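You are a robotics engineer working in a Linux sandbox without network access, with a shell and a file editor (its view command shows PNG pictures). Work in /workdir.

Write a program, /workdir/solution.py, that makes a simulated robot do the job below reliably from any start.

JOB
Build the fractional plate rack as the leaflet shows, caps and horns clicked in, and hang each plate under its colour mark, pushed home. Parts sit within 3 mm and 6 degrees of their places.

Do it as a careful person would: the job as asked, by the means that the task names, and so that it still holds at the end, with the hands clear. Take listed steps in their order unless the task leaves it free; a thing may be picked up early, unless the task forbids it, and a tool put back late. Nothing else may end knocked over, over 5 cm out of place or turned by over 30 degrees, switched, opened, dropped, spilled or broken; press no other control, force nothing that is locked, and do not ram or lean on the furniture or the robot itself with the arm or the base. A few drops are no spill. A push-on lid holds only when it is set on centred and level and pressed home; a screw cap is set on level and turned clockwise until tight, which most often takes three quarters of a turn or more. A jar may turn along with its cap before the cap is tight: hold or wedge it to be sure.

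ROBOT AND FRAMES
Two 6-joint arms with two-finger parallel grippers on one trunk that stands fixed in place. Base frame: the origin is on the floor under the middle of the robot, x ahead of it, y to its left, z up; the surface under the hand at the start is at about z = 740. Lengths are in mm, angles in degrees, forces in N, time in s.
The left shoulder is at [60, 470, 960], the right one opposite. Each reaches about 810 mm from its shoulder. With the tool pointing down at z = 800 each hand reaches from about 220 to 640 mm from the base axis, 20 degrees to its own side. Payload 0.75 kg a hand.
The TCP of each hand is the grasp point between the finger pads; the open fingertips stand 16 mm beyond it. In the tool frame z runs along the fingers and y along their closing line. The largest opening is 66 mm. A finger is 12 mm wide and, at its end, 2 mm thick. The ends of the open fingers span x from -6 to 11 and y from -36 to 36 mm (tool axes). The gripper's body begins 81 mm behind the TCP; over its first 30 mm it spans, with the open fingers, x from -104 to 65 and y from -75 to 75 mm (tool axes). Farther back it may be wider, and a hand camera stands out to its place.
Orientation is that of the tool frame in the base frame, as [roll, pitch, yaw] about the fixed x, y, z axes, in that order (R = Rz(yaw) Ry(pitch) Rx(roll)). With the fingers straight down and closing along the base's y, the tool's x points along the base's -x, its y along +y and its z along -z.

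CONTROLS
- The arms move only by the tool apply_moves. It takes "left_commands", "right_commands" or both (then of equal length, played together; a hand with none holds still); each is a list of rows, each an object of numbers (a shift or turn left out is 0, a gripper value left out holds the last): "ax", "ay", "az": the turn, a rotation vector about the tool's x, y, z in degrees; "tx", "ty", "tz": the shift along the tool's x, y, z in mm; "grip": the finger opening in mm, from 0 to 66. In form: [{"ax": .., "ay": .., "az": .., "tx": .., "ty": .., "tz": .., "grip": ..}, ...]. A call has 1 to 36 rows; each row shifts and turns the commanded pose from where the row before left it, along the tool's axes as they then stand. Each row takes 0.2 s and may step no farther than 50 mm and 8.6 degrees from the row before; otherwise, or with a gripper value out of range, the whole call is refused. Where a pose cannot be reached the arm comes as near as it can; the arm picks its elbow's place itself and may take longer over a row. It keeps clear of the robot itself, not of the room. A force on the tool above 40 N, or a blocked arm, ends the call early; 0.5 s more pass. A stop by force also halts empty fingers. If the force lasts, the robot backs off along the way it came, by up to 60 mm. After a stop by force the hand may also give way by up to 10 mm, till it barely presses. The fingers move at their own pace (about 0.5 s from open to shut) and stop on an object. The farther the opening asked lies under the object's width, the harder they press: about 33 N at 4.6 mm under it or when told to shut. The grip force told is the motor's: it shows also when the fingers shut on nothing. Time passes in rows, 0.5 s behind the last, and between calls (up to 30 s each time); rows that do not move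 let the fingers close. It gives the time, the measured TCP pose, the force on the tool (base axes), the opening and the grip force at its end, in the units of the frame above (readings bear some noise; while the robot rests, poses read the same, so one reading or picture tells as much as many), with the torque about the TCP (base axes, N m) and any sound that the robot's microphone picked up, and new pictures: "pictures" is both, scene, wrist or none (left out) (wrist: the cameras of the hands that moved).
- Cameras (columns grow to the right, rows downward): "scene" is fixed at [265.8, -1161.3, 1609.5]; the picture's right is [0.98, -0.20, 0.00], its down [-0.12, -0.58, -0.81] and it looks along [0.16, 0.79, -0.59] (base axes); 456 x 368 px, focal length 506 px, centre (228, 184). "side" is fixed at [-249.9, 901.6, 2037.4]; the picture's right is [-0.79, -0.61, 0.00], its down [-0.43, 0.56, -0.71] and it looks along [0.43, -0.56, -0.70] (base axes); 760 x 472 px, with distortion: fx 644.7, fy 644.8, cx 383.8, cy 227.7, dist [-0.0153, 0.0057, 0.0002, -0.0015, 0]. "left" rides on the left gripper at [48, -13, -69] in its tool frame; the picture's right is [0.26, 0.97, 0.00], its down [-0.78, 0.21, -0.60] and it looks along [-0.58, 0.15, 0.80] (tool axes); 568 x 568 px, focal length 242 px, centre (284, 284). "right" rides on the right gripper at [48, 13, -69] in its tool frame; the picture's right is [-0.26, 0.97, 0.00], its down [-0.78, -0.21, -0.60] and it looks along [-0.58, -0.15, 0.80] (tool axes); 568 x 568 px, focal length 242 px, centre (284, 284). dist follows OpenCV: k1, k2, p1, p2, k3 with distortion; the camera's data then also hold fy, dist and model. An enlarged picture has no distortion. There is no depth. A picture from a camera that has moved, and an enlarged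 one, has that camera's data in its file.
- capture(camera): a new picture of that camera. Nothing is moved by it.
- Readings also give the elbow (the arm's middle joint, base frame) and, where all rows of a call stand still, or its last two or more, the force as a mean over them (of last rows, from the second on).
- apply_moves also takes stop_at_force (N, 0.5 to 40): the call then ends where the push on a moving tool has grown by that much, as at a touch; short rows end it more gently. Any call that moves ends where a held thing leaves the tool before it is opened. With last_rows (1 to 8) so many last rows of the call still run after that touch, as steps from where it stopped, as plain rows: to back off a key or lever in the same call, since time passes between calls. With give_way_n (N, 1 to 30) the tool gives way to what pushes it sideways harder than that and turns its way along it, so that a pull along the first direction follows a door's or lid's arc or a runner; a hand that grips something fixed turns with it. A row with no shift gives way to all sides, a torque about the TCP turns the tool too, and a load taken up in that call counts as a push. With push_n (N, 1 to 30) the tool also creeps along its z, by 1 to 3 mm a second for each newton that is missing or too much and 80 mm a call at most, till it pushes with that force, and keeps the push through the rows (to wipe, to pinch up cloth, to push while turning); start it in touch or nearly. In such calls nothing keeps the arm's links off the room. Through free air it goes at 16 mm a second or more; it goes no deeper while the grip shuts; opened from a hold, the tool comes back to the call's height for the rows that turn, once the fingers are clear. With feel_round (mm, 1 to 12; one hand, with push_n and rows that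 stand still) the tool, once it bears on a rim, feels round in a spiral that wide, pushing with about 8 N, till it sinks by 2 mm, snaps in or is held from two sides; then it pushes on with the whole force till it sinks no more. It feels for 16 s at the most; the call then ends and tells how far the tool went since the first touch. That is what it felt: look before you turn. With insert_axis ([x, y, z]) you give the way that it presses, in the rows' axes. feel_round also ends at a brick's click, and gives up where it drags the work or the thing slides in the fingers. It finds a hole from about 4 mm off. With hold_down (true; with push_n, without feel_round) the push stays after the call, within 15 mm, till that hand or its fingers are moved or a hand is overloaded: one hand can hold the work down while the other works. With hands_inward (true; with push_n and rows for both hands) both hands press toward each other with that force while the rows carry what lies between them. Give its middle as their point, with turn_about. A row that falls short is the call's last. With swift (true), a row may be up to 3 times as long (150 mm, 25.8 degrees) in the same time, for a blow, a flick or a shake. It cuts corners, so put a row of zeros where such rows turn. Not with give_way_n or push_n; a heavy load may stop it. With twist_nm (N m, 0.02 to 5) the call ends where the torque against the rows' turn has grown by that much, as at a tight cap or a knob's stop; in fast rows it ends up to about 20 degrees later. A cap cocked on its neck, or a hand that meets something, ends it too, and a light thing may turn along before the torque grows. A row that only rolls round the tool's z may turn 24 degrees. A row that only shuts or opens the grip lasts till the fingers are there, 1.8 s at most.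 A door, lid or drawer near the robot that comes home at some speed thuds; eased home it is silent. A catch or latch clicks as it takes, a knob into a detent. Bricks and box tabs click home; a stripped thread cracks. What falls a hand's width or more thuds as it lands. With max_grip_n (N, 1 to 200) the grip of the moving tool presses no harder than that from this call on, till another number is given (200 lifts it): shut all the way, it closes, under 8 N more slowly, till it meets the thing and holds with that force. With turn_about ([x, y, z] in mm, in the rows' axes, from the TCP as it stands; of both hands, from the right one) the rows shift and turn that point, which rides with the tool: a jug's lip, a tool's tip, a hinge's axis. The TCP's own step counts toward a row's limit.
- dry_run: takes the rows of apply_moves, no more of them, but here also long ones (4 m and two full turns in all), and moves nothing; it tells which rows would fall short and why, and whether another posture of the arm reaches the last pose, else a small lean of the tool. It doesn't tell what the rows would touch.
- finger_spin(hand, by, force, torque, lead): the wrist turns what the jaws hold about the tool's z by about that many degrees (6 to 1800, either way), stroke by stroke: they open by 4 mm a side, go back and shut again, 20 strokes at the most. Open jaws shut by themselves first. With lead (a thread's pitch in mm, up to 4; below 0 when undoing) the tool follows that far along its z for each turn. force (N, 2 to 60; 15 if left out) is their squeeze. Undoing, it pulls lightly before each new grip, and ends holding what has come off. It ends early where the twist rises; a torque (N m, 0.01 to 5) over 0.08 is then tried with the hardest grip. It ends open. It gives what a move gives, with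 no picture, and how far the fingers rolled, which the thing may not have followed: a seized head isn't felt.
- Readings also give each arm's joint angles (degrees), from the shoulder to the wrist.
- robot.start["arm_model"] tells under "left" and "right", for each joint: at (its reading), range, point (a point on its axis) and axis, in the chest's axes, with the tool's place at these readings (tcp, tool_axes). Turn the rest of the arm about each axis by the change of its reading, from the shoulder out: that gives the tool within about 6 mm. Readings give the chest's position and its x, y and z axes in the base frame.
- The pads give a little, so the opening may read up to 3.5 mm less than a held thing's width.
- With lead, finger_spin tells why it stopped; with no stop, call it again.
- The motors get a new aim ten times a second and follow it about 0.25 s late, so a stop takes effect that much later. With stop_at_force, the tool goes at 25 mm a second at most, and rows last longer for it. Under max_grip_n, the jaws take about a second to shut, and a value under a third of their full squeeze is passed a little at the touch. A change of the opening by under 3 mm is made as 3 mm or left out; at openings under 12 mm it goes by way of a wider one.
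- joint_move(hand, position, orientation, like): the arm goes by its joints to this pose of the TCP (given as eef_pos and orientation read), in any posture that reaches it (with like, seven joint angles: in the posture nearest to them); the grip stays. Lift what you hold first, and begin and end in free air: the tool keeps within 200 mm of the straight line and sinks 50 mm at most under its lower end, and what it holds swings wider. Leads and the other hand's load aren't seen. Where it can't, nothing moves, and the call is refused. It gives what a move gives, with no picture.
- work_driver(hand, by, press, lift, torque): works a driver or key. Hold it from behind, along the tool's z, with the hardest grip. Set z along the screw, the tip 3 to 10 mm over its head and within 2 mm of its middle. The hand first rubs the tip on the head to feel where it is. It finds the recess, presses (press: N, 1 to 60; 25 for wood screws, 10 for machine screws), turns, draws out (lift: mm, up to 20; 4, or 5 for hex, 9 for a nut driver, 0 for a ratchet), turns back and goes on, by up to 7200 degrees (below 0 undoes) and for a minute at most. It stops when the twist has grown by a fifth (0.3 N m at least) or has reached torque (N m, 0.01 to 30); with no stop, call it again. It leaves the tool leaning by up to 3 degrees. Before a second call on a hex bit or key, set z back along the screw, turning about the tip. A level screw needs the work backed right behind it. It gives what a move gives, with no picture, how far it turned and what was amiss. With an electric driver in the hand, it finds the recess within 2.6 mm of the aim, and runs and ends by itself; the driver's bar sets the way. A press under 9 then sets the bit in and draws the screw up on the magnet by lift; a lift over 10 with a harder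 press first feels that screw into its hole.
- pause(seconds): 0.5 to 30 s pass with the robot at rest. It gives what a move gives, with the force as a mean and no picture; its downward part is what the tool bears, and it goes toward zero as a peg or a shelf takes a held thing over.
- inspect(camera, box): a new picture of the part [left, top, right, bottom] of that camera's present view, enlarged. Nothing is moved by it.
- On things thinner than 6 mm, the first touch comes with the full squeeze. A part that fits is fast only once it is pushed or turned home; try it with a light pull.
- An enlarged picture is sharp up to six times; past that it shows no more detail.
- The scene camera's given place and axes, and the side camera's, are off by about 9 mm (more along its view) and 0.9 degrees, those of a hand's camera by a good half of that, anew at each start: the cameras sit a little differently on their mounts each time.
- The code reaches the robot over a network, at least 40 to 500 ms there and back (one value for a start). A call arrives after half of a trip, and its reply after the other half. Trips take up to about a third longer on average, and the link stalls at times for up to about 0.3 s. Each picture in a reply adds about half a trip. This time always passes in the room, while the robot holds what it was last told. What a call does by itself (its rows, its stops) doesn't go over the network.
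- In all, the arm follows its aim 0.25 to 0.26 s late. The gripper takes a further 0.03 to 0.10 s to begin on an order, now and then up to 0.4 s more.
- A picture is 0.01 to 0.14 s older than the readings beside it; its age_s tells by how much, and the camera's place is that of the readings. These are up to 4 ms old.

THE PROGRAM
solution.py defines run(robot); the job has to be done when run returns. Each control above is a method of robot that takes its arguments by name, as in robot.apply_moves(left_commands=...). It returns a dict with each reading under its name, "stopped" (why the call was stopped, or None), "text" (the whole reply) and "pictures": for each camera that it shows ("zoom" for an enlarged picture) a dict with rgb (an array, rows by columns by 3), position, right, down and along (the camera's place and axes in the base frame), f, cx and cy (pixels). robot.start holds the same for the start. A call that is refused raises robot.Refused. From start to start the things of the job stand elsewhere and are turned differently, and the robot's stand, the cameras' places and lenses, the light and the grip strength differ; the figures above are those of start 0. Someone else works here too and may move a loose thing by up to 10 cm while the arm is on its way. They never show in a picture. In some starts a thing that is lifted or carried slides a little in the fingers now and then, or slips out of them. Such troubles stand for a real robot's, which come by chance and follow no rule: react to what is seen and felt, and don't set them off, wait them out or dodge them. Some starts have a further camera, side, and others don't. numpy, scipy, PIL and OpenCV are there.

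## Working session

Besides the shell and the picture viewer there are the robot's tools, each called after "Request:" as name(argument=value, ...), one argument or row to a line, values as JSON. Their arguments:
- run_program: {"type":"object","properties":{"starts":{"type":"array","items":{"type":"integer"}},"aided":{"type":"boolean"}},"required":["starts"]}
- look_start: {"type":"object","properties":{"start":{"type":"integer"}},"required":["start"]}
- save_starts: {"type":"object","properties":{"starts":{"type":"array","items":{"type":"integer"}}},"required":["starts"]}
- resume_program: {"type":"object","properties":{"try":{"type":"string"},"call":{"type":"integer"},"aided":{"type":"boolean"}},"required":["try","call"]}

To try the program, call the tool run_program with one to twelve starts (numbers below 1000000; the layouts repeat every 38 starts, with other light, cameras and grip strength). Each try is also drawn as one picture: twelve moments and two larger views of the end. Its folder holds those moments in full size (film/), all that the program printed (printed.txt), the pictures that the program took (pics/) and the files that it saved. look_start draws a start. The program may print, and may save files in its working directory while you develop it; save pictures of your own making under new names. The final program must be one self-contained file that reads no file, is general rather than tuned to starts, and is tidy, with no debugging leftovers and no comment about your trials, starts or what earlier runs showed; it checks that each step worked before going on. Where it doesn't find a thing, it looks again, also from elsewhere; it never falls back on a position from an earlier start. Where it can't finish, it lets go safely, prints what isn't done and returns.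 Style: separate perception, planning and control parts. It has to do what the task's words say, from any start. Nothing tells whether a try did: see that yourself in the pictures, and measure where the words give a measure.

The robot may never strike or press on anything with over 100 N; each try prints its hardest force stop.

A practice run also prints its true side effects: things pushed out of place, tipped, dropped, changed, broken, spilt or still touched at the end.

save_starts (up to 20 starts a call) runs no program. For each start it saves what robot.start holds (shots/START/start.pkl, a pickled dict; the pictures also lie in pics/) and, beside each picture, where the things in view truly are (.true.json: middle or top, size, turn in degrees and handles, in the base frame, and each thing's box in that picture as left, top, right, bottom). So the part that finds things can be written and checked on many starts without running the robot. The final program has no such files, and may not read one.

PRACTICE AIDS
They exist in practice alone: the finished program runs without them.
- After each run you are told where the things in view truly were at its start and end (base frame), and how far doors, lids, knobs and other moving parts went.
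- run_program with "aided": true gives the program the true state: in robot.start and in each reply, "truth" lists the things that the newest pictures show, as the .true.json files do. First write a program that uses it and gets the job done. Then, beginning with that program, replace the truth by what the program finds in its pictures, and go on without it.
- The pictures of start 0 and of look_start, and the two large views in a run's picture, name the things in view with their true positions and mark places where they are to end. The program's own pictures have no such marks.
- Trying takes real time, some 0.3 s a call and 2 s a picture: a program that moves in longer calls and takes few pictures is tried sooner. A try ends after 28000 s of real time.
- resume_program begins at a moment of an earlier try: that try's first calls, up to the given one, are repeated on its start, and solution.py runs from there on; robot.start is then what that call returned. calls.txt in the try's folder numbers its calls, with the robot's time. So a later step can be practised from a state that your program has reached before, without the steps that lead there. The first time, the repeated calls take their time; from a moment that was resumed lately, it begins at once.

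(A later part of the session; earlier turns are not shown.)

```bash
cd /workdir && ls && wc -l parts/*.py dev/*.py && cat parts/00* parts/10_geometry.py parts/20_models.py
```

```text
core.py
dev
parts
parts_v1
pics
py
runs
shots
solution.py
start0
tmp
   262 parts/10_geometry.py
   146 parts/20_models.py
   339 parts/30_perception.py
   129 parts/35_sight.py
   176 parts/40_arm.py
   166 parts/50_control.py
   378 parts/60_planning.py
   192 parts/70_handling.py
   345 parts/80_job.py
    53 dev/ba.py
    51 dev/ba2.py
    16 dev/build.py
    71 dev/cal.py
   121 dev/debug.py
    24 dev/dims.py
     4 dev/ed.py
    17 dev/err.py
    26 dev/err2.py
    21 dev/fing.py
    31 dev/fing2.py
    28 dev/g.py
    22 dev/geo.py
    47 dev/kin.py
    56 dev/lib0.py
    56 dev/model0.py
    15 dev/mont.py
    49 dev/plan.py
    16 dev/plot.py
     8 dev/pm.py
    65 dev/world2.py
     1 dev/y0.py
  2931 total
"""Builds the fractional plate rack and hangs the plates on it.

Parts of this file: geometry, models of the kit and the gripper, perception, the arms' model,
control, planning, and the job itself.  Lengths are in mm, angles in radians unless named so.
"""
import re
from collections import namedtuple
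from contextlib import contextmanager
from functools import partial
from itertools import product

import cv2
import numpy as np
from scipy.spatial import ConvexHull
from scipy.spatial.transform import Rotation

DEG = np.pi / 180
EX, EY, EZ = np.eye(3)


# ======================================================================================
# Geometry: rigid poses (4 x 4 matrices) and simple solids
# ======================================================================================

def unit(v):
    v = np.asarray(v, float)
    return v / np.maximum(np.linalg.norm(v, axis=-1, keepdims=True), 1e-12)


def rot(vector):
    return cv2.Rodrigues(np.array(vector, float))[0]


def rotvec(matrix):
    return Rotation.from_matrix(matrix[:3, :3]).as_rotvec()


def pose(position=(0, 0, 0), rotation=np.eye(3)):
    out = np.eye(4)
    out[:3, :3], out[:3, 3] = rotation, position
    return out


def inverse(p):
    return pose(-p[:3, :3].T @ p[:3, 3], p[:3, :3].T)


def apply(p, points):
    return np.asarray(points, float) @ p[:3, :3].T + p[:3, 3]


def shifted(p, shift):
    return pose(shift) @ p


def motion(twist, centre):
    """The rigid motion that turns by twist[3:] about centre and shifts by twist[:3]."""
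    turn = rot(twist[3:])
    return pose(centre + twist[:3] - turn @ centre, turn)


def difference(goal, now):
    """The shift and the turn, in the outer axes, that take one pose to another."""
    return np.r_[goal[:3, 3] - now[:3, 3], rotvec(goal[:3, :3] @ now[:3, :3].T)]


def moved(p, twist):
    return motion(np.asarray(twist, float), p[:3, 3]) @ p


def spread(shift, turn_deg, axes=np.eye(3)):
    """Covariance of a pose from standard deviations along and about the given axes."""
    frame = np.kron(np.eye(2), axes)
    sigma = np.r_[np.broadcast_to(shift, 3), np.broadcast_to(turn_deg, 3) * DEG]
    return frame @ np.diag(sigma ** 2) @ frame.T


def pose_slopes(function, at, step=1e-5):
    """How the pose that a function gives shifts and turns with each of its arguments."""
    here = function(at)
    return np.array([difference(function(at + nudge), here) / step for nudge in step * np.eye(len(at))]).T


def sigmas(shift, turn_deg):
    return np.r_[[shift] * 3, [turn_deg * DEG] * 3]


def cube(middle, size):
    """The middles of a cube's faces."""
    return middle + np.r_[np.eye(3), -np.eye(3)] * size / 2


def thinned(points, pitch):
    return points[np.unique(np.round(points / pitch), axis=0, return_index=True)[1]]


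class Belief:
    """A mean with its covariance."""

    def __init__(self, mean, sigma):
        self.mean, self.covariance = np.array(mean, float), np.diag(np.square(sigma))

    def fade(self, part, kept, sigma):
        """Lets a part drift back toward a mean of zero and a spread of sigma."""
        scale = np.ones(len(self.mean))
        scale[part] = kept
        self.mean = self.mean * scale
        self.covariance = self.covariance * np.outer(scale, scale)
        self.covariance[part, part] += np.diag((1 - kept ** 2) * np.square(sigma))

    def observe(self, slopes, miss, noise):
        gain = self.covariance @ slopes.T @ np.linalg.inv(slopes @ self.covariance @ slopes.T + noise)
        self.mean = self.mean + gain @ miss
        self.covariance = self.covariance - gain @ slopes @ self.covariance


class Hull:
    """A convex solid whose edges are rounded by `bevel`."""

    def __init__(self, corners, colour, bevel=0.0, traced=True):
        self.corners = np.array(corners, float)
        self.colour, self.bevel, self.traced = colour, bevel, traced
        hull = ConvexHull(self.corners)
        normals = hull.equations[:, :3]
        edges = sorted((*sorted(set(hull.simplices[a]) & set(hull.simplices[b])), a, b)
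                       for a in range(len(normals)) for b in hull.neighbors[a]
                       if a < b and normals[a] @ normals[b] < 0.995)
        first, last, left, right = np.array(edges).T
        self.faces = np.stack([normals[left], normals[right]], axis=1)
        inset = bevel * self.faces.sum(1) / (1 + (normals[left] * normals[right]).sum(1))[:, None]
        self.start, self.span = self.corners[first] - inset, self.corners[last] - self.corners[first]
        self.planes, self.triangles = np.unique(hull.equations.round(4), axis=0), self.corners[hull.simplices]
        self.centre = (self.corners.min(0) + self.corners.max(0)) / 2
        self.radius = np.linalg.norm(self.corners - self.centre, axis=1).max()

    def outline(self, eye, pitch):
        """Edge points that face the eye, their tangents, and outward normals on the silhouette."""
        facing = np.einsum('efk,ek->ef', self.faces, eye - self.start) > 0
        length = np.linalg.norm(self.span, axis=1)
        tangent = self.span / length[:, None]
        middle = unit(self.faces.sum(1))
        out = unit(np.cross(tangent, eye - self.start))
        out *= np.sign((out * middle).sum(1))[:, None] * ~facing.all(1)[:, None]
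        origin = self.start + self.bevel * np.where(facing.all(1)[:, None], middle, out)
        free = np.maximum(length - 2 * self.bevel, 0)
        count = np.round(free / pitch).astype(int) * facing.any(1)
        edge = np.repeat(np.arange(len(count)), count)
        part = (np.arange(len(edge)) - np.repeat(np.cumsum(count) - count, count) + 0.5) / count[edge]
        along = self.bevel + part * free[edge]
        return origin[edge] + along[:, None] * tangent[edge], tangent[edge], out[edge]

    def entry(self, eye, rays):
        """How far along each unit ray the solid is entered; infinite for a miss."""
        slope = rays @ self.planes[:, :3].T
        room = -(self.planes[:, :3] @ eye + self.planes[:, 3] + 0.3 * self.bevel + 0.05)
        reach = room / np.where(slope == 0, 1e-12, slope)
        near = np.where(slope < 0, reach, 0).max(1)
        far = np.where(slope >= 0, reach, np.inf).min(1)
        return np.where(near < far, near, np.inf)

    def depth(self, points):
        """How deep points lie inside the solid; negative outside."""
        return -(points @ self.planes[:, :3].T + self.planes[:, 3]).max(-1)

    def skin(self, pitch):
        """Points on the surface, the corners among them."""
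        count = int(2 * self.radius / pitch) + 2
        shares = np.array([(a, b, count - a - b) for a in range(count + 1) for b in range(count + 1 - a)]) / count
        return np.r_[self.corners, thinned((shares @ self.triangles).reshape(-1, 3), pitch)]


def block(low, high, colour, bevel=0.0, traced=True):
    return Hull([(x, y, z) for x in (low[0], high[0]) for y in (low[1], high[1])
                 for z in (low[2], high[2])], colour, bevel, traced)


class Turned:
    """A solid of revolution about a line along x, from a closed profile of (x, radius) corners.

    `cores` are the tubes (from x, to x, inner radius, outer radius) that stand for its volume.
    """

    def __init__(self, profile, cores, colour, axis=(0, 0), traced=True):
        self.profile, self.cores = np.array(profile, float), cores
        self.colour, self.traced = colour, traced
        self.axis = np.r_[0.0, axis]
        side = np.roll(self.profile, -1, axis=0) - self.profile
        self.normals = unit(np.c_[-side[:, 1], side[:, 0]])
        low, high = self.profile[:, 0].min(), self.profile[:, 0].max()
        self.centre = self.axis + [(low + high) / 2, 0, 0]
        widest = self.profile[:, 1].max()
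        self.radius = np.hypot((high - low) / 2, widest)
        self.corners = self.axis + [(x, y, z) for x in (low, high) for y in (-widest, widest)
                                    for z in (-widest, widest)]

    def outline(self, eye, pitch):
        eye = eye - self.axis
        parts = []
        for k, (x, radius) in enumerate(self.profile):
            before, after = self.normals[k - 1], self.normals[k]
            if radius == 0:
                continue
            count = int(2 * np.pi * radius / pitch) + 6
            angle = (np.arange(count) + 0.5) * 2 * np.pi / count
            radial = np.c_[0 * angle, np.cos(angle), np.sin(angle)]
            points, tangent = x * EX + radius * radial, np.cross(EX, radial)
            faces = [n[0] * EX + n[1] * radial for n in (before, after)]
            facing = np.array([((eye - points) * face).sum(1) > 0 for face in faces])
            out = unit(np.cross(tangent, eye - points))
            out *= (np.sign((out * (faces[0] + faces[1])).sum(1)) * ~facing.all(0))[:, None]
            parts.append([a[facing.any(0)] for a in (points, tangent, out)])
            length = self.profile[(k + 1) % len(self.profile), 0] - x
            if after[1] > 0.999 and length > pitch and np.hypot(*eye[1:]) > radius:
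                along = x + np.arange(pitch / 2, length, pitch)
                for sign in (-1, 1):
                    angle = np.arctan2(eye[2], eye[1]) + sign * np.arccos(radius / np.hypot(*eye[1:]))
                    out = np.tile([0, np.cos(angle), np.sin(angle)], (len(along), 1))
                    parts.append([np.outer(along, EX) + radius * out, 0 * out + EX, out])
        points, tangent, out = (np.vstack(a) for a in zip(*parts))
        return points + self.axis, tangent, out

    def entry(self, eye, rays):
        eye = eye - self.axis
        forward = np.where(rays[:, 0] == 0, 1e-12, rays[:, 0])
        a = np.maximum((rays[:, 1:] ** 2).sum(1), 1e-12)
        closest = -(rays[:, 1:] @ eye[1:]) / a
        gap = eye[1:] @ eye[1:] - a * closest ** 2
        best = np.full(len(rays), np.inf)
        for low, high, inner, outer in self.cores:
            ends = (np.array([[low], [high]]) - eye[0]) / forward
            chord, hole = (np.sqrt(np.maximum(r ** 2 - gap, 0) / a) for r in (outer - 0.05, inner))
            near = np.maximum(ends.min(0), closest - chord)
            near = np.where(abs(near - closest) < hole, closest + hole, near)
            hit = (near < np.minimum(ends.max(0), closest + chord)) & (near > 0)
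            best = np.where(hit, np.minimum(best, near), best)
        return best

    def depth(self, points):
        points = points - self.axis
        x, r = points[..., 0], np.hypot(points[..., 1], points[..., 2])
        return np.max([np.min([x - low, high - x, outer - r, r - inner if inner else outer + 0 * r], axis=0)
                       for low, high, inner, outer in self.cores] or [0 * x - np.inf], axis=0)

    def skin(self, pitch):
        sides = zip(self.profile, np.roll(self.profile, -1, axis=0))
        rims = np.vstack([np.linspace(a, b, int(np.linalg.norm(b - a) / pitch) + 1, endpoint=False) for a, b in sides])
        return self.axis + [(x, radius * np.cos(angle), radius * np.sin(angle)) for x, radius in rims for angle in
                            np.linspace(0, 2 * np.pi, int(2 * np.pi * radius / pitch) + 1, endpoint=False)]


class Body:
    """A rigid thing: its solids in its own frame, and that frame's pose."""

    def __init__(self, kind, solids, where):
        self.kind, self.solids, self.pose = kind, solids, where

    def at(self, where):
        return Body(self.kind, self.solids, where)

    @property
    def position(self):
        return self.pose[:3, 3]


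# ======================================================================================
# Models of the kit and of the gripper
#
# The kit's frame lies on the table under the middle of the panel's seat: x points away from
# the robot, y along the panel, z up.  Every part has its own x along that x when it is built in.
# ======================================================================================

TABLE_Z = 740.0
TABLE_COLOUR = (165, 140, 100)
GREY, BLACK, STEEL = (72, 72, 72), (28, 28, 30), (125, 125, 125)
PLYWOOD, RED, PAPER, GRIPPER_GREY = (185, 165, 110), (170, 45, 45), (205, 205, 200), (50, 52, 56)

BASE_TOP, POST_TOP, POST_Y, POST_HALF = 12.0, 112.5, 167.0, 11.5
PANEL_HALF, PANEL_HEIGHT, PANEL_FACE = 170.0, 100.0, -6.0
HOLE_HEIGHT, HOLE_PITCH = 57.0, 112.6
HORN_RADIUS, HORN_LENGTH, PEG_LENGTH = 23.5, 52.2, 11.6
CAP_HEIGHT, CAP_TOP = 15.0, 4.0
BORE = 26.2
RINGS = {'bumper': (35.0, 8.0, (45, 45, 50)), 'orange': (44.0, 4.0, (190, 90, 35)),
         'teal': (48.0, 6.0, (40, 115, 120)), 'white': (52.0, 10.0, (195, 195, 195))}
MARKS = {'orange': HOLE_PITCH, 'teal': 0.0, 'white': -HOLE_PITCH}
SIDES = (-1, 1)


def panel_solids():
    solids = [block([PANEL_FACE, -PANEL_HALF, 0], [-PANEL_FACE, PANEL_HALF, PANEL_HEIGHT], PLYWOOD)]
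    for colour, y in MARKS.items():
        solids.append(block([PANEL_FACE - 0.1, y - 30, PANEL_HEIGHT - 7.2], [PANEL_FACE, y + 30, PANEL_HEIGHT],
                            RINGS[colour][2]))
        solids.append(Turned([(PANEL_FACE - 0.01, 0), (PANEL_FACE - 0.01, 9.5), (PANEL_FACE, 0)], [],
                             PLYWOOD, (y, HOLE_HEIGHT)))
    return solids


def cap_solids():
    """The origin is at the middle of the cap's underside, which comes to lie on the post."""
    return [block([-15.1, -10.5, 0], [15.1, 10.5, CAP_TOP], RED, 1.0)] + [
        block([s * 12.5, -10.5, CAP_TOP - CAP_HEIGHT], [s * 15.1, 10.5, 0], RED, 0.6) for s in SIDES]


def horn_solids():
    """The origin is at the middle of the horn's body; the peg points along x."""
    nose, back, tip = -HORN_LENGTH / 2, HORN_LENGTH / 2, HORN_LENGTH / 2 + PEG_LENGTH
    profile = [(nose, 0), (nose, 20.8), (nose + 4.5, HORN_RADIUS), (back, HORN_RADIUS), (back, 8.9),
               (tip - 2.1, 8.9), (tip, 6.8), (tip, 0)]
    cores = [(nose, nose + 4.5, 0, 20.8), (nose + 4.5, back, 0, HORN_RADIUS), (back, tip - 2.1, 0, 8.9)]
    return [Turned(profile, cores, BLACK)]


def ring_solids(radius, thickness, colour):
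    half = thickness / 2
    return [Turned([(-half, BORE), (-half, radius), (half, radius), (half, BORE)],
                   [(-half, half, BORE, radius)], colour)]


SOLIDS = {'panel': panel_solids(), 'cap': cap_solids(), 'horn': horn_solids(),
          **{kind: ring_solids(*size) for kind, size in RINGS.items()}}
LIFTS = {'panel': 45.0, 'cap': 45.0, 'horn': 60.0, 'bumper': 80.0, 'orange': 112.0, 'teal': 112.0, 'white': 112.0}
WEIGHTS = {'panel': 2.5, 'cap': 0.1, 'horn': 1.0, 'bumper': 0.2, 'orange': 1.2, 'teal': 2.4, 'white': 4.9}


class Part(Body):
    """A loose part.

    `firm`: it is held in its place, so cameras can take their bearings from it.
    `built`: it is in its seat on the rack.  `way_out`: the straight move that frees it.
    """

    def __init__(self, kind, where, firm=False):
        super().__init__(kind, SOLIDS[kind], where)
        self.firm, self.built, self.way_out = firm, False, LIFTS[kind] * EZ


def base_solids():
    solids = [block([-85, -190, 0], [35, 190, BASE_TOP], GREY, 1.5)]
    flange = ((11.5, BASE_TOP), (11.5, POST_TOP), (8.3, POST_TOP), (6.5, POST_TOP - 8), (6.5, BASE_TOP))
    for end in SIDES:
        solids.append(block([-11.5, end * 171, BASE_TOP], [11.5, end * 176, POST_TOP], GREY, 0.7))
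        solids += [Hull([(s * x, end * y, z) for y in (158, 171) for x, z in flange], GREY, 0.5) for s in SIDES]
    return solids


def packed_kit(frame):
    """The fixtures, and the parts that come packed in them, for a kit whose frame is given."""
    def part(kind, *position):
        return Part(kind, frame @ pose(position), firm=kind != 'panel')

    fixtures = [Body('base', base_solids(), frame)]
    parts = [part('panel', 105, 0, 6)] + [part('horn', 85.1, -240.9 - 80 * k, 27.5) for k in range(3)]
    clips = [block([105 + s * 6.7, y - 10, 0], [105 + s * 10, y + 10, 22], GREY, traced=False)
             for s in SIDES for y in (-110, 110)]
    fixtures.append(Body('holder', clips, frame))
    fixtures.append(Body('cradle', [block([60.1, -432.7, 0], [110.5, -208.3, 1.3], STEEL, 0.5)], frame))
    for y, kinds in ((262.9, ('orange', 'teal', 'orange', 'white', 'teal')),
                     (382.9, ('teal', 'orange', 'white', 'orange', 'teal')), (-392.3, ('bumper',) * 3)):
        solids = [block([-91, y - 36.5, 0], [36 * len(kinds) - 95, y + 36.5, 3.3], STEEL, 0.5)]
        for slot, kind in enumerate(kinds):
            x, (radius, thickness, _) = 36 * slot - 75, RINGS[kind]
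            parts.append(part(kind, x, y, radius + 3.9))
            solids += [block([x + s * (thickness / 2 + 0.7), y - 31.3, 3.3],
                             [x + s * (thickness / 2 + 3.7), y + 31.3, 28.5], STEEL, 0.5) for s in SIDES]
        fixtures.append(Body('stand', solids, frame))
    keep_out = Hull([(x + depth, y, z) for x, z in ((215, 50), (340, 270)) for depth in (0, 60) for y in (-280, 380)],
                    PAPER, traced=False)
    fixtures.append(Body('leaflet', [keep_out], frame))
    return fixtures, parts


class Scene:
    """What is known to stand on the table."""

    def __init__(self, frame):
        self.fixtures, self.parts = packed_kit(frame)
        self.base = self.fixtures[0]

    def rack(self):
        return [self.base] + [part for part in self.parts if part.built]

    def bodies(self, *left_out):
        return [body for body in self.fixtures + self.parts if body not in left_out]

    def landmarks(self):
        return self.fixtures + [part for part in self.parts if part.firm]


TIP, TIP_HALF = np.array([3.7, 0.0, 16.0]), 4.75
FINGER = ((-1.07, -0.34, 15.8), (8.43, 0, 16.5), (-1.07, 1.0, 15.8), (8.43, 1.35, 16.5),
          (-21.3, 5.3, -40), (-21.3, 6, -40), (19.0, 6.2, -40), (19.7, 26.5, -40))
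CARRIAGE = [(x, y, z) for x, z in ((-23, -55), (-23, -82), (31, -82), (31, -52), (25, -35), (-15, -35))
            for y in (-1, 24)]
HAND_BODY = [Hull([(x, y, z) for x in (-18, 22) for y in (-75, 75) for z in (-81, -104)]
                  + [(x, y, z) for x in (-34, 36) for y in (-22, 22) for z in (-94, -108)], GRIPPER_GREY, traced=False),
             block([-34, -33, -225], [42, 33, -108], GRIPPER_GREY, traced=False),
             block([-106, -22, -132], [-34, 22, -84], GRIPPER_GREY, traced=False)]


def finger_solids(corners, opening, traced):
    return [Hull([(x, s * (y + opening / 2), z) for x, y, z in corners], GRIPPER_GREY, traced=traced)
            for s in SIDES]


def hand_solids(opening):
    """The gripper in the tool's frame; only the fingers have edges that are looked for."""
    return finger_solids(FINGER, opening, True) + finger_solids(CARRIAGE, opening, False) + HAND_BODYcat: 'parts/00*': No such file or directory
```

```bash
cd /workdir && cat parts/30_perception.py
```

```text
# ======================================================================================
# Perception: fitting the models' edges to the pictures
# ======================================================================================

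OPPONENT = np.array([[0.58, 0.58, 0.58], [1.2, 0.0, -1.2], [-0.7, 1.4, -0.7]], np.float32)
PEAKS = 4


def shade(rgb):
    """Colours as brightness and two stressed hues, on a scale that ignores the light's level."""
    return np.log(np.asarray(rgb, np.float32) + 20) @ OPPONENT.T


class Lens:
    """How a camera maps points to pixels."""

    def __init__(self, data):
        self.f, self.middle = data['f'], np.array([data['cx'], data['cy']])
        self.size = np.array(data['rgb'].shape[1::-1])

    def project(self, camera, points):
        local = apply(inverse(camera), points)
        return self.middle + self.f * local[..., :2] / np.maximum(local[..., 2:], 1e-3)

    def rays(self, camera, pixels):
        flat = (np.asarray(pixels, float) - self.middle) / self.f
        return unit(np.concatenate([flat, np.ones_like(flat[..., :1])], axis=-1)) @ camera[:3, :3].T

    def contains(self, pixels, border=3):
        return ((pixels > border) & (pixels < self.size - border)).all(-1)


class Picture(Lens):
    """One picture, free of distortion."""

    def __init__(self, data):
        super().__init__(data)
        self.rgb = np.ascontiguousarray(data['rgb'])
        if 'dist' in data:
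            matrix = np.array([[self.f, 0, data['cx'] - 0.5], [0, self.f, data['cy'] - 0.5], [0, 0, 1]])
            self.rgb = cv2.undistort(self.rgb, matrix, np.array(data['dist']))
        self.shades = cv2.GaussianBlur(shade(self.rgb), (0, 0), 0.8)

    def sample(self, pixels):
        grid = (pixels - 0.5).astype(np.float32)
        return cv2.remap(self.shades, grid, None, cv2.INTER_LINEAR, borderMode=cv2.BORDER_REPLICATE)


def given_camera(data):
    axes = Rotation.from_matrix(np.c_[data['right'], data['down'], data['along']]).as_matrix()
    return pose(data['position'], axes)


class View:
    """Pictures taken from one camera pose, the hands that may be in the way, and that pose's covariance."""

    def __init__(self, camera, pictures, hands=(), doubt=None):
        self.camera, self.pictures, self.hands, self.doubt = camera, pictures, list(hands), doubt


def cast(bodies, eye, rays):
    """The distance to the first solid along each ray, and that solid's colour."""
    distance = np.full(len(rays), np.inf)
    colour = np.tile(np.array(TABLE_COLOUR, float), (len(rays), 1))
    for body in bodies:
        local_eye, local_rays = apply(inverse(body.pose), eye), rays @ body.pose[:3, :3]
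        for solid in body.solids:
            toward = solid.centre - local_eye
            span = toward @ toward - solid.radius ** 2
            near = np.nonzero(local_rays @ toward > (np.sqrt(span) if span > 0 else -np.inf))[0]
            if len(near):
                entry = solid.entry(local_eye, local_rays[near])
                first = entry < distance[near]
                distance[near[first]], colour[near[first]] = entry[first], solid.colour
    return distance, colour


class Edges:
    """The points of the bodies' edges that a picture should show."""

    def __init__(self, camera, picture, bodies, others=(), spacing=5.0):
        eye, parts = camera[:3, 3], [[np.zeros((0, n)) for n in (3, 3, 3, 3, 1)]]
        axis = picture.rays(camera, picture.size / 2)
        cone = np.arccos((picture.rays(camera, [[0, 0], picture.size, picture.size * [0, 1],
                                                picture.size * [1, 0]]) @ axis).min())
        for index, body in enumerate(bodies):
            local_eye, axes = apply(inverse(body.pose), eye), body.pose[:3, :3]
            for solid in body.solids:
                toward = axes @ (solid.centre - local_eye)
                far = np.linalg.norm(toward)
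                aside = np.arccos(np.clip(toward @ axis / far, -1, 1))
                if solid.traced and (far < solid.radius or aside < cone + np.arcsin(solid.radius / far)):
                    pitch = spacing * max(far - solid.radius / 2, 50) / picture.f
                    points, tangent, out = solid.outline(local_eye, pitch)
                    parts.append([apply(body.pose, points), tangent @ axes.T, out @ axes.T,
                                  0 * points + solid.colour, np.full((len(points), 1), index)])
        points, tangent, out, inner, owner = (np.vstack(a) for a in zip(*parts))
        self.total = len(points)
        pixels = picture.project(camera, points)
        keep = np.nonzero(picture.contains(pixels) & ((points - eye) @ camera[:3, 2] > 10))[0]
        far = np.linalg.norm(points[keep] - eye, axis=1)
        beside = points[keep] + out[keep] * (1.5 * far / picture.f)[:, None]
        hit, outer = cast([*bodies, *others], eye, unit(beside - eye))
        seen = hit > far * (1 - 3 / picture.f) - 1.0
        keep, outer = keep[seen], outer[seen]
        step = unit(picture.project(camera, points[keep] + 0.05 * tangent[keep]) - pixels[keep])
        normal = np.c_[-step[:, 1], step[:, 0]]
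        away = picture.project(camera, points[keep] + 0.05 * out[keep]) - pixels[keep]
        normal[(normal * away).sum(1) < 0] *= -1
        rim = out[keep].any(1)
        contrast = (shade(outer) - shade(inner[keep])) * rim[:, None]
        signed = np.linalg.norm(contrast, axis=1) > 0.55
        self.index, self.points, self.pixels, self.normal = keep, points[keep], pixels[keep], normal
        self.owner = owner[keep, 0].astype(int)
        self.contrast = unit(contrast) * signed[:, None]
        self.weight = np.where(signed, 1.0, np.where(rim, 0.6, 0.35))
        self.camera, self.picture = camera, picture

    def slopes(self, centre):
        """Pixels that each edge point moves along its normal per unit of twist about centre."""
        local = apply(inverse(self.camera), self.points)
        across = -(self.normal * local[:, :2]).sum(1) / local[:, 2]
        gain = (np.c_[self.normal, across] * (self.picture.f / local[:, 2:])) @ self.camera[:3, :3].T
        return np.c_[gain, np.cross(self.points - centre, gain)]

    def search(self, reach):
        """The strongest fitting edges within reach along each normal: offsets and strengths."""
        if not len(self.points):
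            return np.zeros((0, PEAKS)), np.zeros((0, PEAKS))
        steps = np.arange(-reach - 2, reach + 3.0)
        line = self.pixels[:, None] + steps[:, None] * self.normal[:, None]
        sideways = self.normal[:, None, ::-1] * [-1, 1]
        profile = sum(self.picture.sample(line + k * sideways) for k in (-2, -1, 0, 1, 2)) / 5
        change = (profile[:, 2:] - profile[:, :-2]) / 2
        slope = np.where(self.contrast.any(1)[:, None], np.einsum('nsc,nc->ns', change, self.contrast),
                         0.8 * np.linalg.norm(change, axis=2))
        before, here, after = slope[:, :-2], slope[:, 1:-1], slope[:, 2:]
        height = np.where((here >= before) & (here > after), np.maximum(here - 0.012, 0), 0)
        place = steps[2:-2] + 0.5 * (before - after) / np.minimum(before - 2 * here + after, -1e-6)
        best = np.argsort(-height, axis=1)[:, :PEAKS]
        height = np.take_along_axis(height, best, axis=1)
        return np.take_along_axis(place, best, axis=1), height / (height + 0.05)

    def tolerance(self):
        """How far, in pixels, a true edge may lie off the model's."""
        far = np.linalg.norm(self.points - self.camera[:3, 3], axis=1)
        return np.hypot(0.7, 0.2 * self.picture.f / far)

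    def agreement(self):
        """For each point, how well an edge lies on it, from 0 to 1."""
        slack = 1.5 * self.tolerance()[:, None]
        offset, strength = self.search(int(3 + slack.max(initial=0)))
        return (np.minimum(2 * strength, 1) * np.exp(-0.5 * (offset / slack) ** 2)).max(1)


class Fit:
    """The rigid motion of some bodies that lays their edges on those in the pictures."""

    PASSES, TRIALS, KEPT = 4, 500, 8
    WORTH = 0.12

    def __init__(self, views, bodies, centre, prior, others=()):
        self.views, self.bodies, self.others = views, bodies, others
        self.centre, self.prior = np.array(centre, float), np.linalg.inv(prior)
        self.twist, self.covariance = np.zeros(6), prior
        self.random = np.random.default_rng(0)
        window = prior
        for turn in range(self.PASSES):
            if not self._improve(window, turn):
                break
            window = np.linalg.inv(np.linalg.inv(0.3 * window) + np.linalg.inv(self.covariance) / 150)
        self.motion = motion(self.twist, self.centre)
        self.pose = self.motion @ bodies[0].pose
        self._judge()

    def edges(self):
        bodies = [b.at(motion(self.twist, self.centre) @ b.pose) for b in self.bodies]
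        return [Edges(view.camera, picture, bodies, [*self.others, *view.hands])
                for view in self.views for picture in view.pictures]

    def _improve(self, window, turn):
        found = []
        for edges in self.edges():
            if len(edges.points):
                slopes = edges.slopes(self.centre + self.twist[:3])
                doubt = np.percentile(np.sqrt(np.einsum('ni,ij,nj->n', slopes, window, slopes)), 75)
                found.append((2.5 * doubt + 3, edges, slopes))
        if not found:
            return False
        limit = max(45, min(reach for reach, _, _ in found))
        parts = [(slopes, *edges.search(int(min(reach, 70))), edges.weight,
                  np.hypot(edges.tolerance(), 0.06 * reach * (turn < self.PASSES - 1)))
                 for reach, edges, slopes in found if reach <= limit]
        slopes, offset, strength, weight, slack = (np.concatenate(a) for a in zip(*parts))
        strength = strength * weight[:, None]
        if (strength[:, 0] > 0).sum() < 6:
            return False
        slopes, offset = slopes / slack[:, None], offset / slack[:, None]
        steps = np.zeros((1, 6))
        if turn < self.PASSES - 1:
            steps = np.r_[steps, self._guesses(slopes, offset, strength, window)]
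        for _ in range(6):
            miss = offset - (steps @ slopes.T)[..., None]
            match = strength * np.exp(-0.25 * miss ** 2)
            pick = match.argmax(2)[..., None]
            match, miss = (np.take_along_axis(a, pick, 2)[..., 0] for a in (match, miss))
            weighted = self.WORTH * match[..., None] * slopes
            information = weighted.transpose(0, 2, 1) @ slopes + self.prior
            pull = np.einsum('hni,hn->hi', weighted, miss) - (self.twist + steps) @ self.prior
            steps = steps + np.linalg.solve(information, pull[..., None])[..., 0]
        best = self._scores(steps, slopes, offset, strength).argmax()
        self.twist = np.r_[self.twist[:3] + steps[best, :3], rotvec(rot(steps[best, 3:]) @ rot(self.twist[3:]))]
        self.covariance = np.linalg.inv(information[best])
        return True

    def _guesses(self, slopes, offset, strength, window):
        """The best of many motions, each made to fit a few edges drawn at random."""
        odds = strength.ravel() ** 2
        drawn = self.random.choice(odds.size, (self.TRIALS, 6), p=odds / odds.sum())
        used = np.arange(6) < self.random.integers(3, 7, (self.TRIALS, 1))
        rows, goal = slopes[drawn // PEAKS] * used[..., None], offset.ravel()[drawn]
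        steps = np.linalg.solve(rows.transpose(0, 2, 1) @ rows + np.linalg.inv(window),
                                np.einsum('hni,hn->hi', rows, goal)[..., None])[..., 0]
        few = slice(None, None, len(slopes) // 400 + 1)
        scores = self._scores(steps, slopes[few] / 1.5, offset[few] / 1.5, strength[few] * few.step)
        return steps[np.argsort(-scores)[:self.KEPT]]

    def _scores(self, steps, slopes, offset, strength):
        miss = (offset - (steps @ slopes.T)[..., None]).astype(np.float32)
        twists = self.twist + steps
        return (2 * self.WORTH * (strength * np.exp(-0.25 * miss ** 2)).max(2).sum(1)
                - 0.5 * np.einsum('hi,ij,hj->h', twists, self.prior, twists))

    def _judge(self):
        """`support`: the weight of the edge points in view; `quality`: the share of it that is met."""
        edges = self.edges()
        self.support = sum(e.weight.sum() for e in edges)
        self.score = sum(e.weight @ e.agreement() for e in edges)
        self.quality = self.score / max(self.support, 1e-9)
        self.good = self.quality > 0.5 and self.support > 12


# ======================================================================================
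# Perception: looking for things by their colour
# ======================================================================================

PALETTE = shade([TABLE_COLOUR, RED, GREY, BLACK, (200, 170, 40), (50, 125, 65)]
                + [RINGS[kind][2] for kind in MARKS])
TABLE_GRID = np.array([(x, y, TABLE_Z) for x in range(200, 740, 20) for y in range(-640, 560, 20)])


def likeness(view, colour):
    """For each pixel of a view's first picture, how likely it shows a thing of that colour."""
    picture = view.pictures[0]
    pixels = picture.project(view.camera, TABLE_GRID)
    table = picture.sample(pixels[picture.contains(pixels)][None])[0]
    wooden = table[:, 1] >= np.percentile(table[:, 1], 50)
    shades = picture.shades - np.median(table[wooden], axis=0) + PALETTE[0]
    odds = np.exp(-0.5 * (((shades[:, :, None] - PALETTE) / np.float32([0.7, 0.25, 0.25])) ** 2).sum(-1) ** 0.75)
    alike = np.linalg.norm((PALETTE - shade(colour)) * [0.25, 1, 1], axis=1) < 0.3
    return odds[..., alike].sum(-1) / (odds.sum(-1) + 1e-9)


def covered(view, bodies):
    """The pixels of a view's first picture that the bodies cover."""
    picture = view.pictures[0]
    mask = np.zeros(picture.size[::-1], np.uint8)
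    for body in bodies:
        for solid in body.solids:
            points = apply(body.pose, solid.corners if isinstance(solid, Hull) else solid.skin(20))
            points = points[(points - view.camera[:3, 3]) @ view.camera[:3, 2] > 5]
            if len(points) > 2:
                cv2.fillConvexPoly(mask, cv2.convexHull(picture.project(view.camera, points).astype(np.int32)), 1)
    return mask


def scan(view, colour, points, blur, known=(), surround=0.0):
    """The evidence for a colour at each of the points, above zero if it is there.

    Where known bodies cover a point, or it lies outside the picture, there is no evidence.
    """
    picture = view.pictures[0]
    free = 1.0 - cv2.dilate(covered(view, [*known, *view.hands]), np.ones((3, 3), np.uint8))
    alike = (likeness(view, colour) * free).astype(np.float32)
    width = blur * picture.f / np.linalg.norm(points.reshape(-1, 3).mean(0) - view.camera[:3, 3])
    evidence = (cv2.GaussianBlur(alike - np.float32(0.1 * free), (0, 0), width)
                - surround * cv2.GaussianBlur(alike, (0, 0), 4 * width))
    pixels = picture.project(view.camera, points)
    column, row = np.moveaxis(np.clip(pixels, 0, picture.size - 1).astype(int), -1, 0)
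    return evidence[row, column] * picture.contains(pixels, 0)


def on_table(x, y, yaw, height=0.0):
    return pose([x, y, TABLE_Z + height], rot(yaw * EZ))


def peaks(places, scores, apart, count):
    """The indices of the highest scores whose places lie apart from each other."""
    scores = np.array(scores, float)
    for _ in range(count):
        best = scores.argmax()
        yield best
        scores[np.linalg.norm(places - places[best], axis=1) < apart] = -np.inf


def kit_guesses(views):
    """The frames of the kit at which its plates and its dark parts best match the pictures."""
    _, parts = packed_kit(np.eye(4))
    samples = {RINGS[kind][2]: np.vstack([apply(p.pose, p.solids[0].skin(60)[::4]) for p in parts if p.kind == kind])
               for kind in ('orange', 'teal')}
    samples[GREY] = np.array([(x, y, BASE_TOP) for x in (-70, -25, 20) for y in range(-170, 171, 68)]
                             + [p.position for p in parts if p.kind in ('horn', 'bumper')] * 3)
    places = np.array([(x, y, TABLE_Z) for x in range(340, 641, 10) for y in range(-400, 401, 10)])
    yaws = np.arange(-20, 21, 4) * DEG
    score = 0
    for colour, points in samples.items():
        points = places[:, None, None] + np.array([points @ rot(yaw * EZ).T for yaw in yaws])
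        score += sum(scan(view, colour, points.astype(np.float32), 8).mean(-1) for view in views)
    return [on_table(*places[k, :2], yaws[score[k].argmax()]) for k in peaks(places, score.max(1), 40, 12)]


def match_kit(views, frame):
    """Refines a guess of the kit's frame; also tells how well the kit then fits the pictures."""
    level = np.eye(6)[:, [0, 1, 5]]
    for unknown in (spread([20, 20, 0], [0, 0, 4]), spread([8, 8, 0], [0, 0, 1.5])):
        fixtures, parts = packed_kit(frame)
        packed = fixtures + [part for part in parts if part.kind != 'panel']
        information, pull, fits = 1e-9 * np.eye(3), np.zeros(3), []
        for view in views:
            lever = pose_slopes(lambda twist: motion(twist, view.camera[:3, 3]) @ frame, np.zeros(6))
            doubt = lever @ view.doubt @ lever.T
            fits.append(Fit([view], packed, frame[:3, 3], doubt + unknown))
            if fits[-1].good:
                weight = level.T @ np.linalg.inv(doubt + fits[-1].covariance)
                information, pull = information + weight @ level, pull + weight @ fits[-1].twist
        frame = moved(frame, level @ np.linalg.solve(information, pull))
    return frame, sum(fit.score for fit in fits) / max(sum(fit.support for fit in fits), 300)
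```

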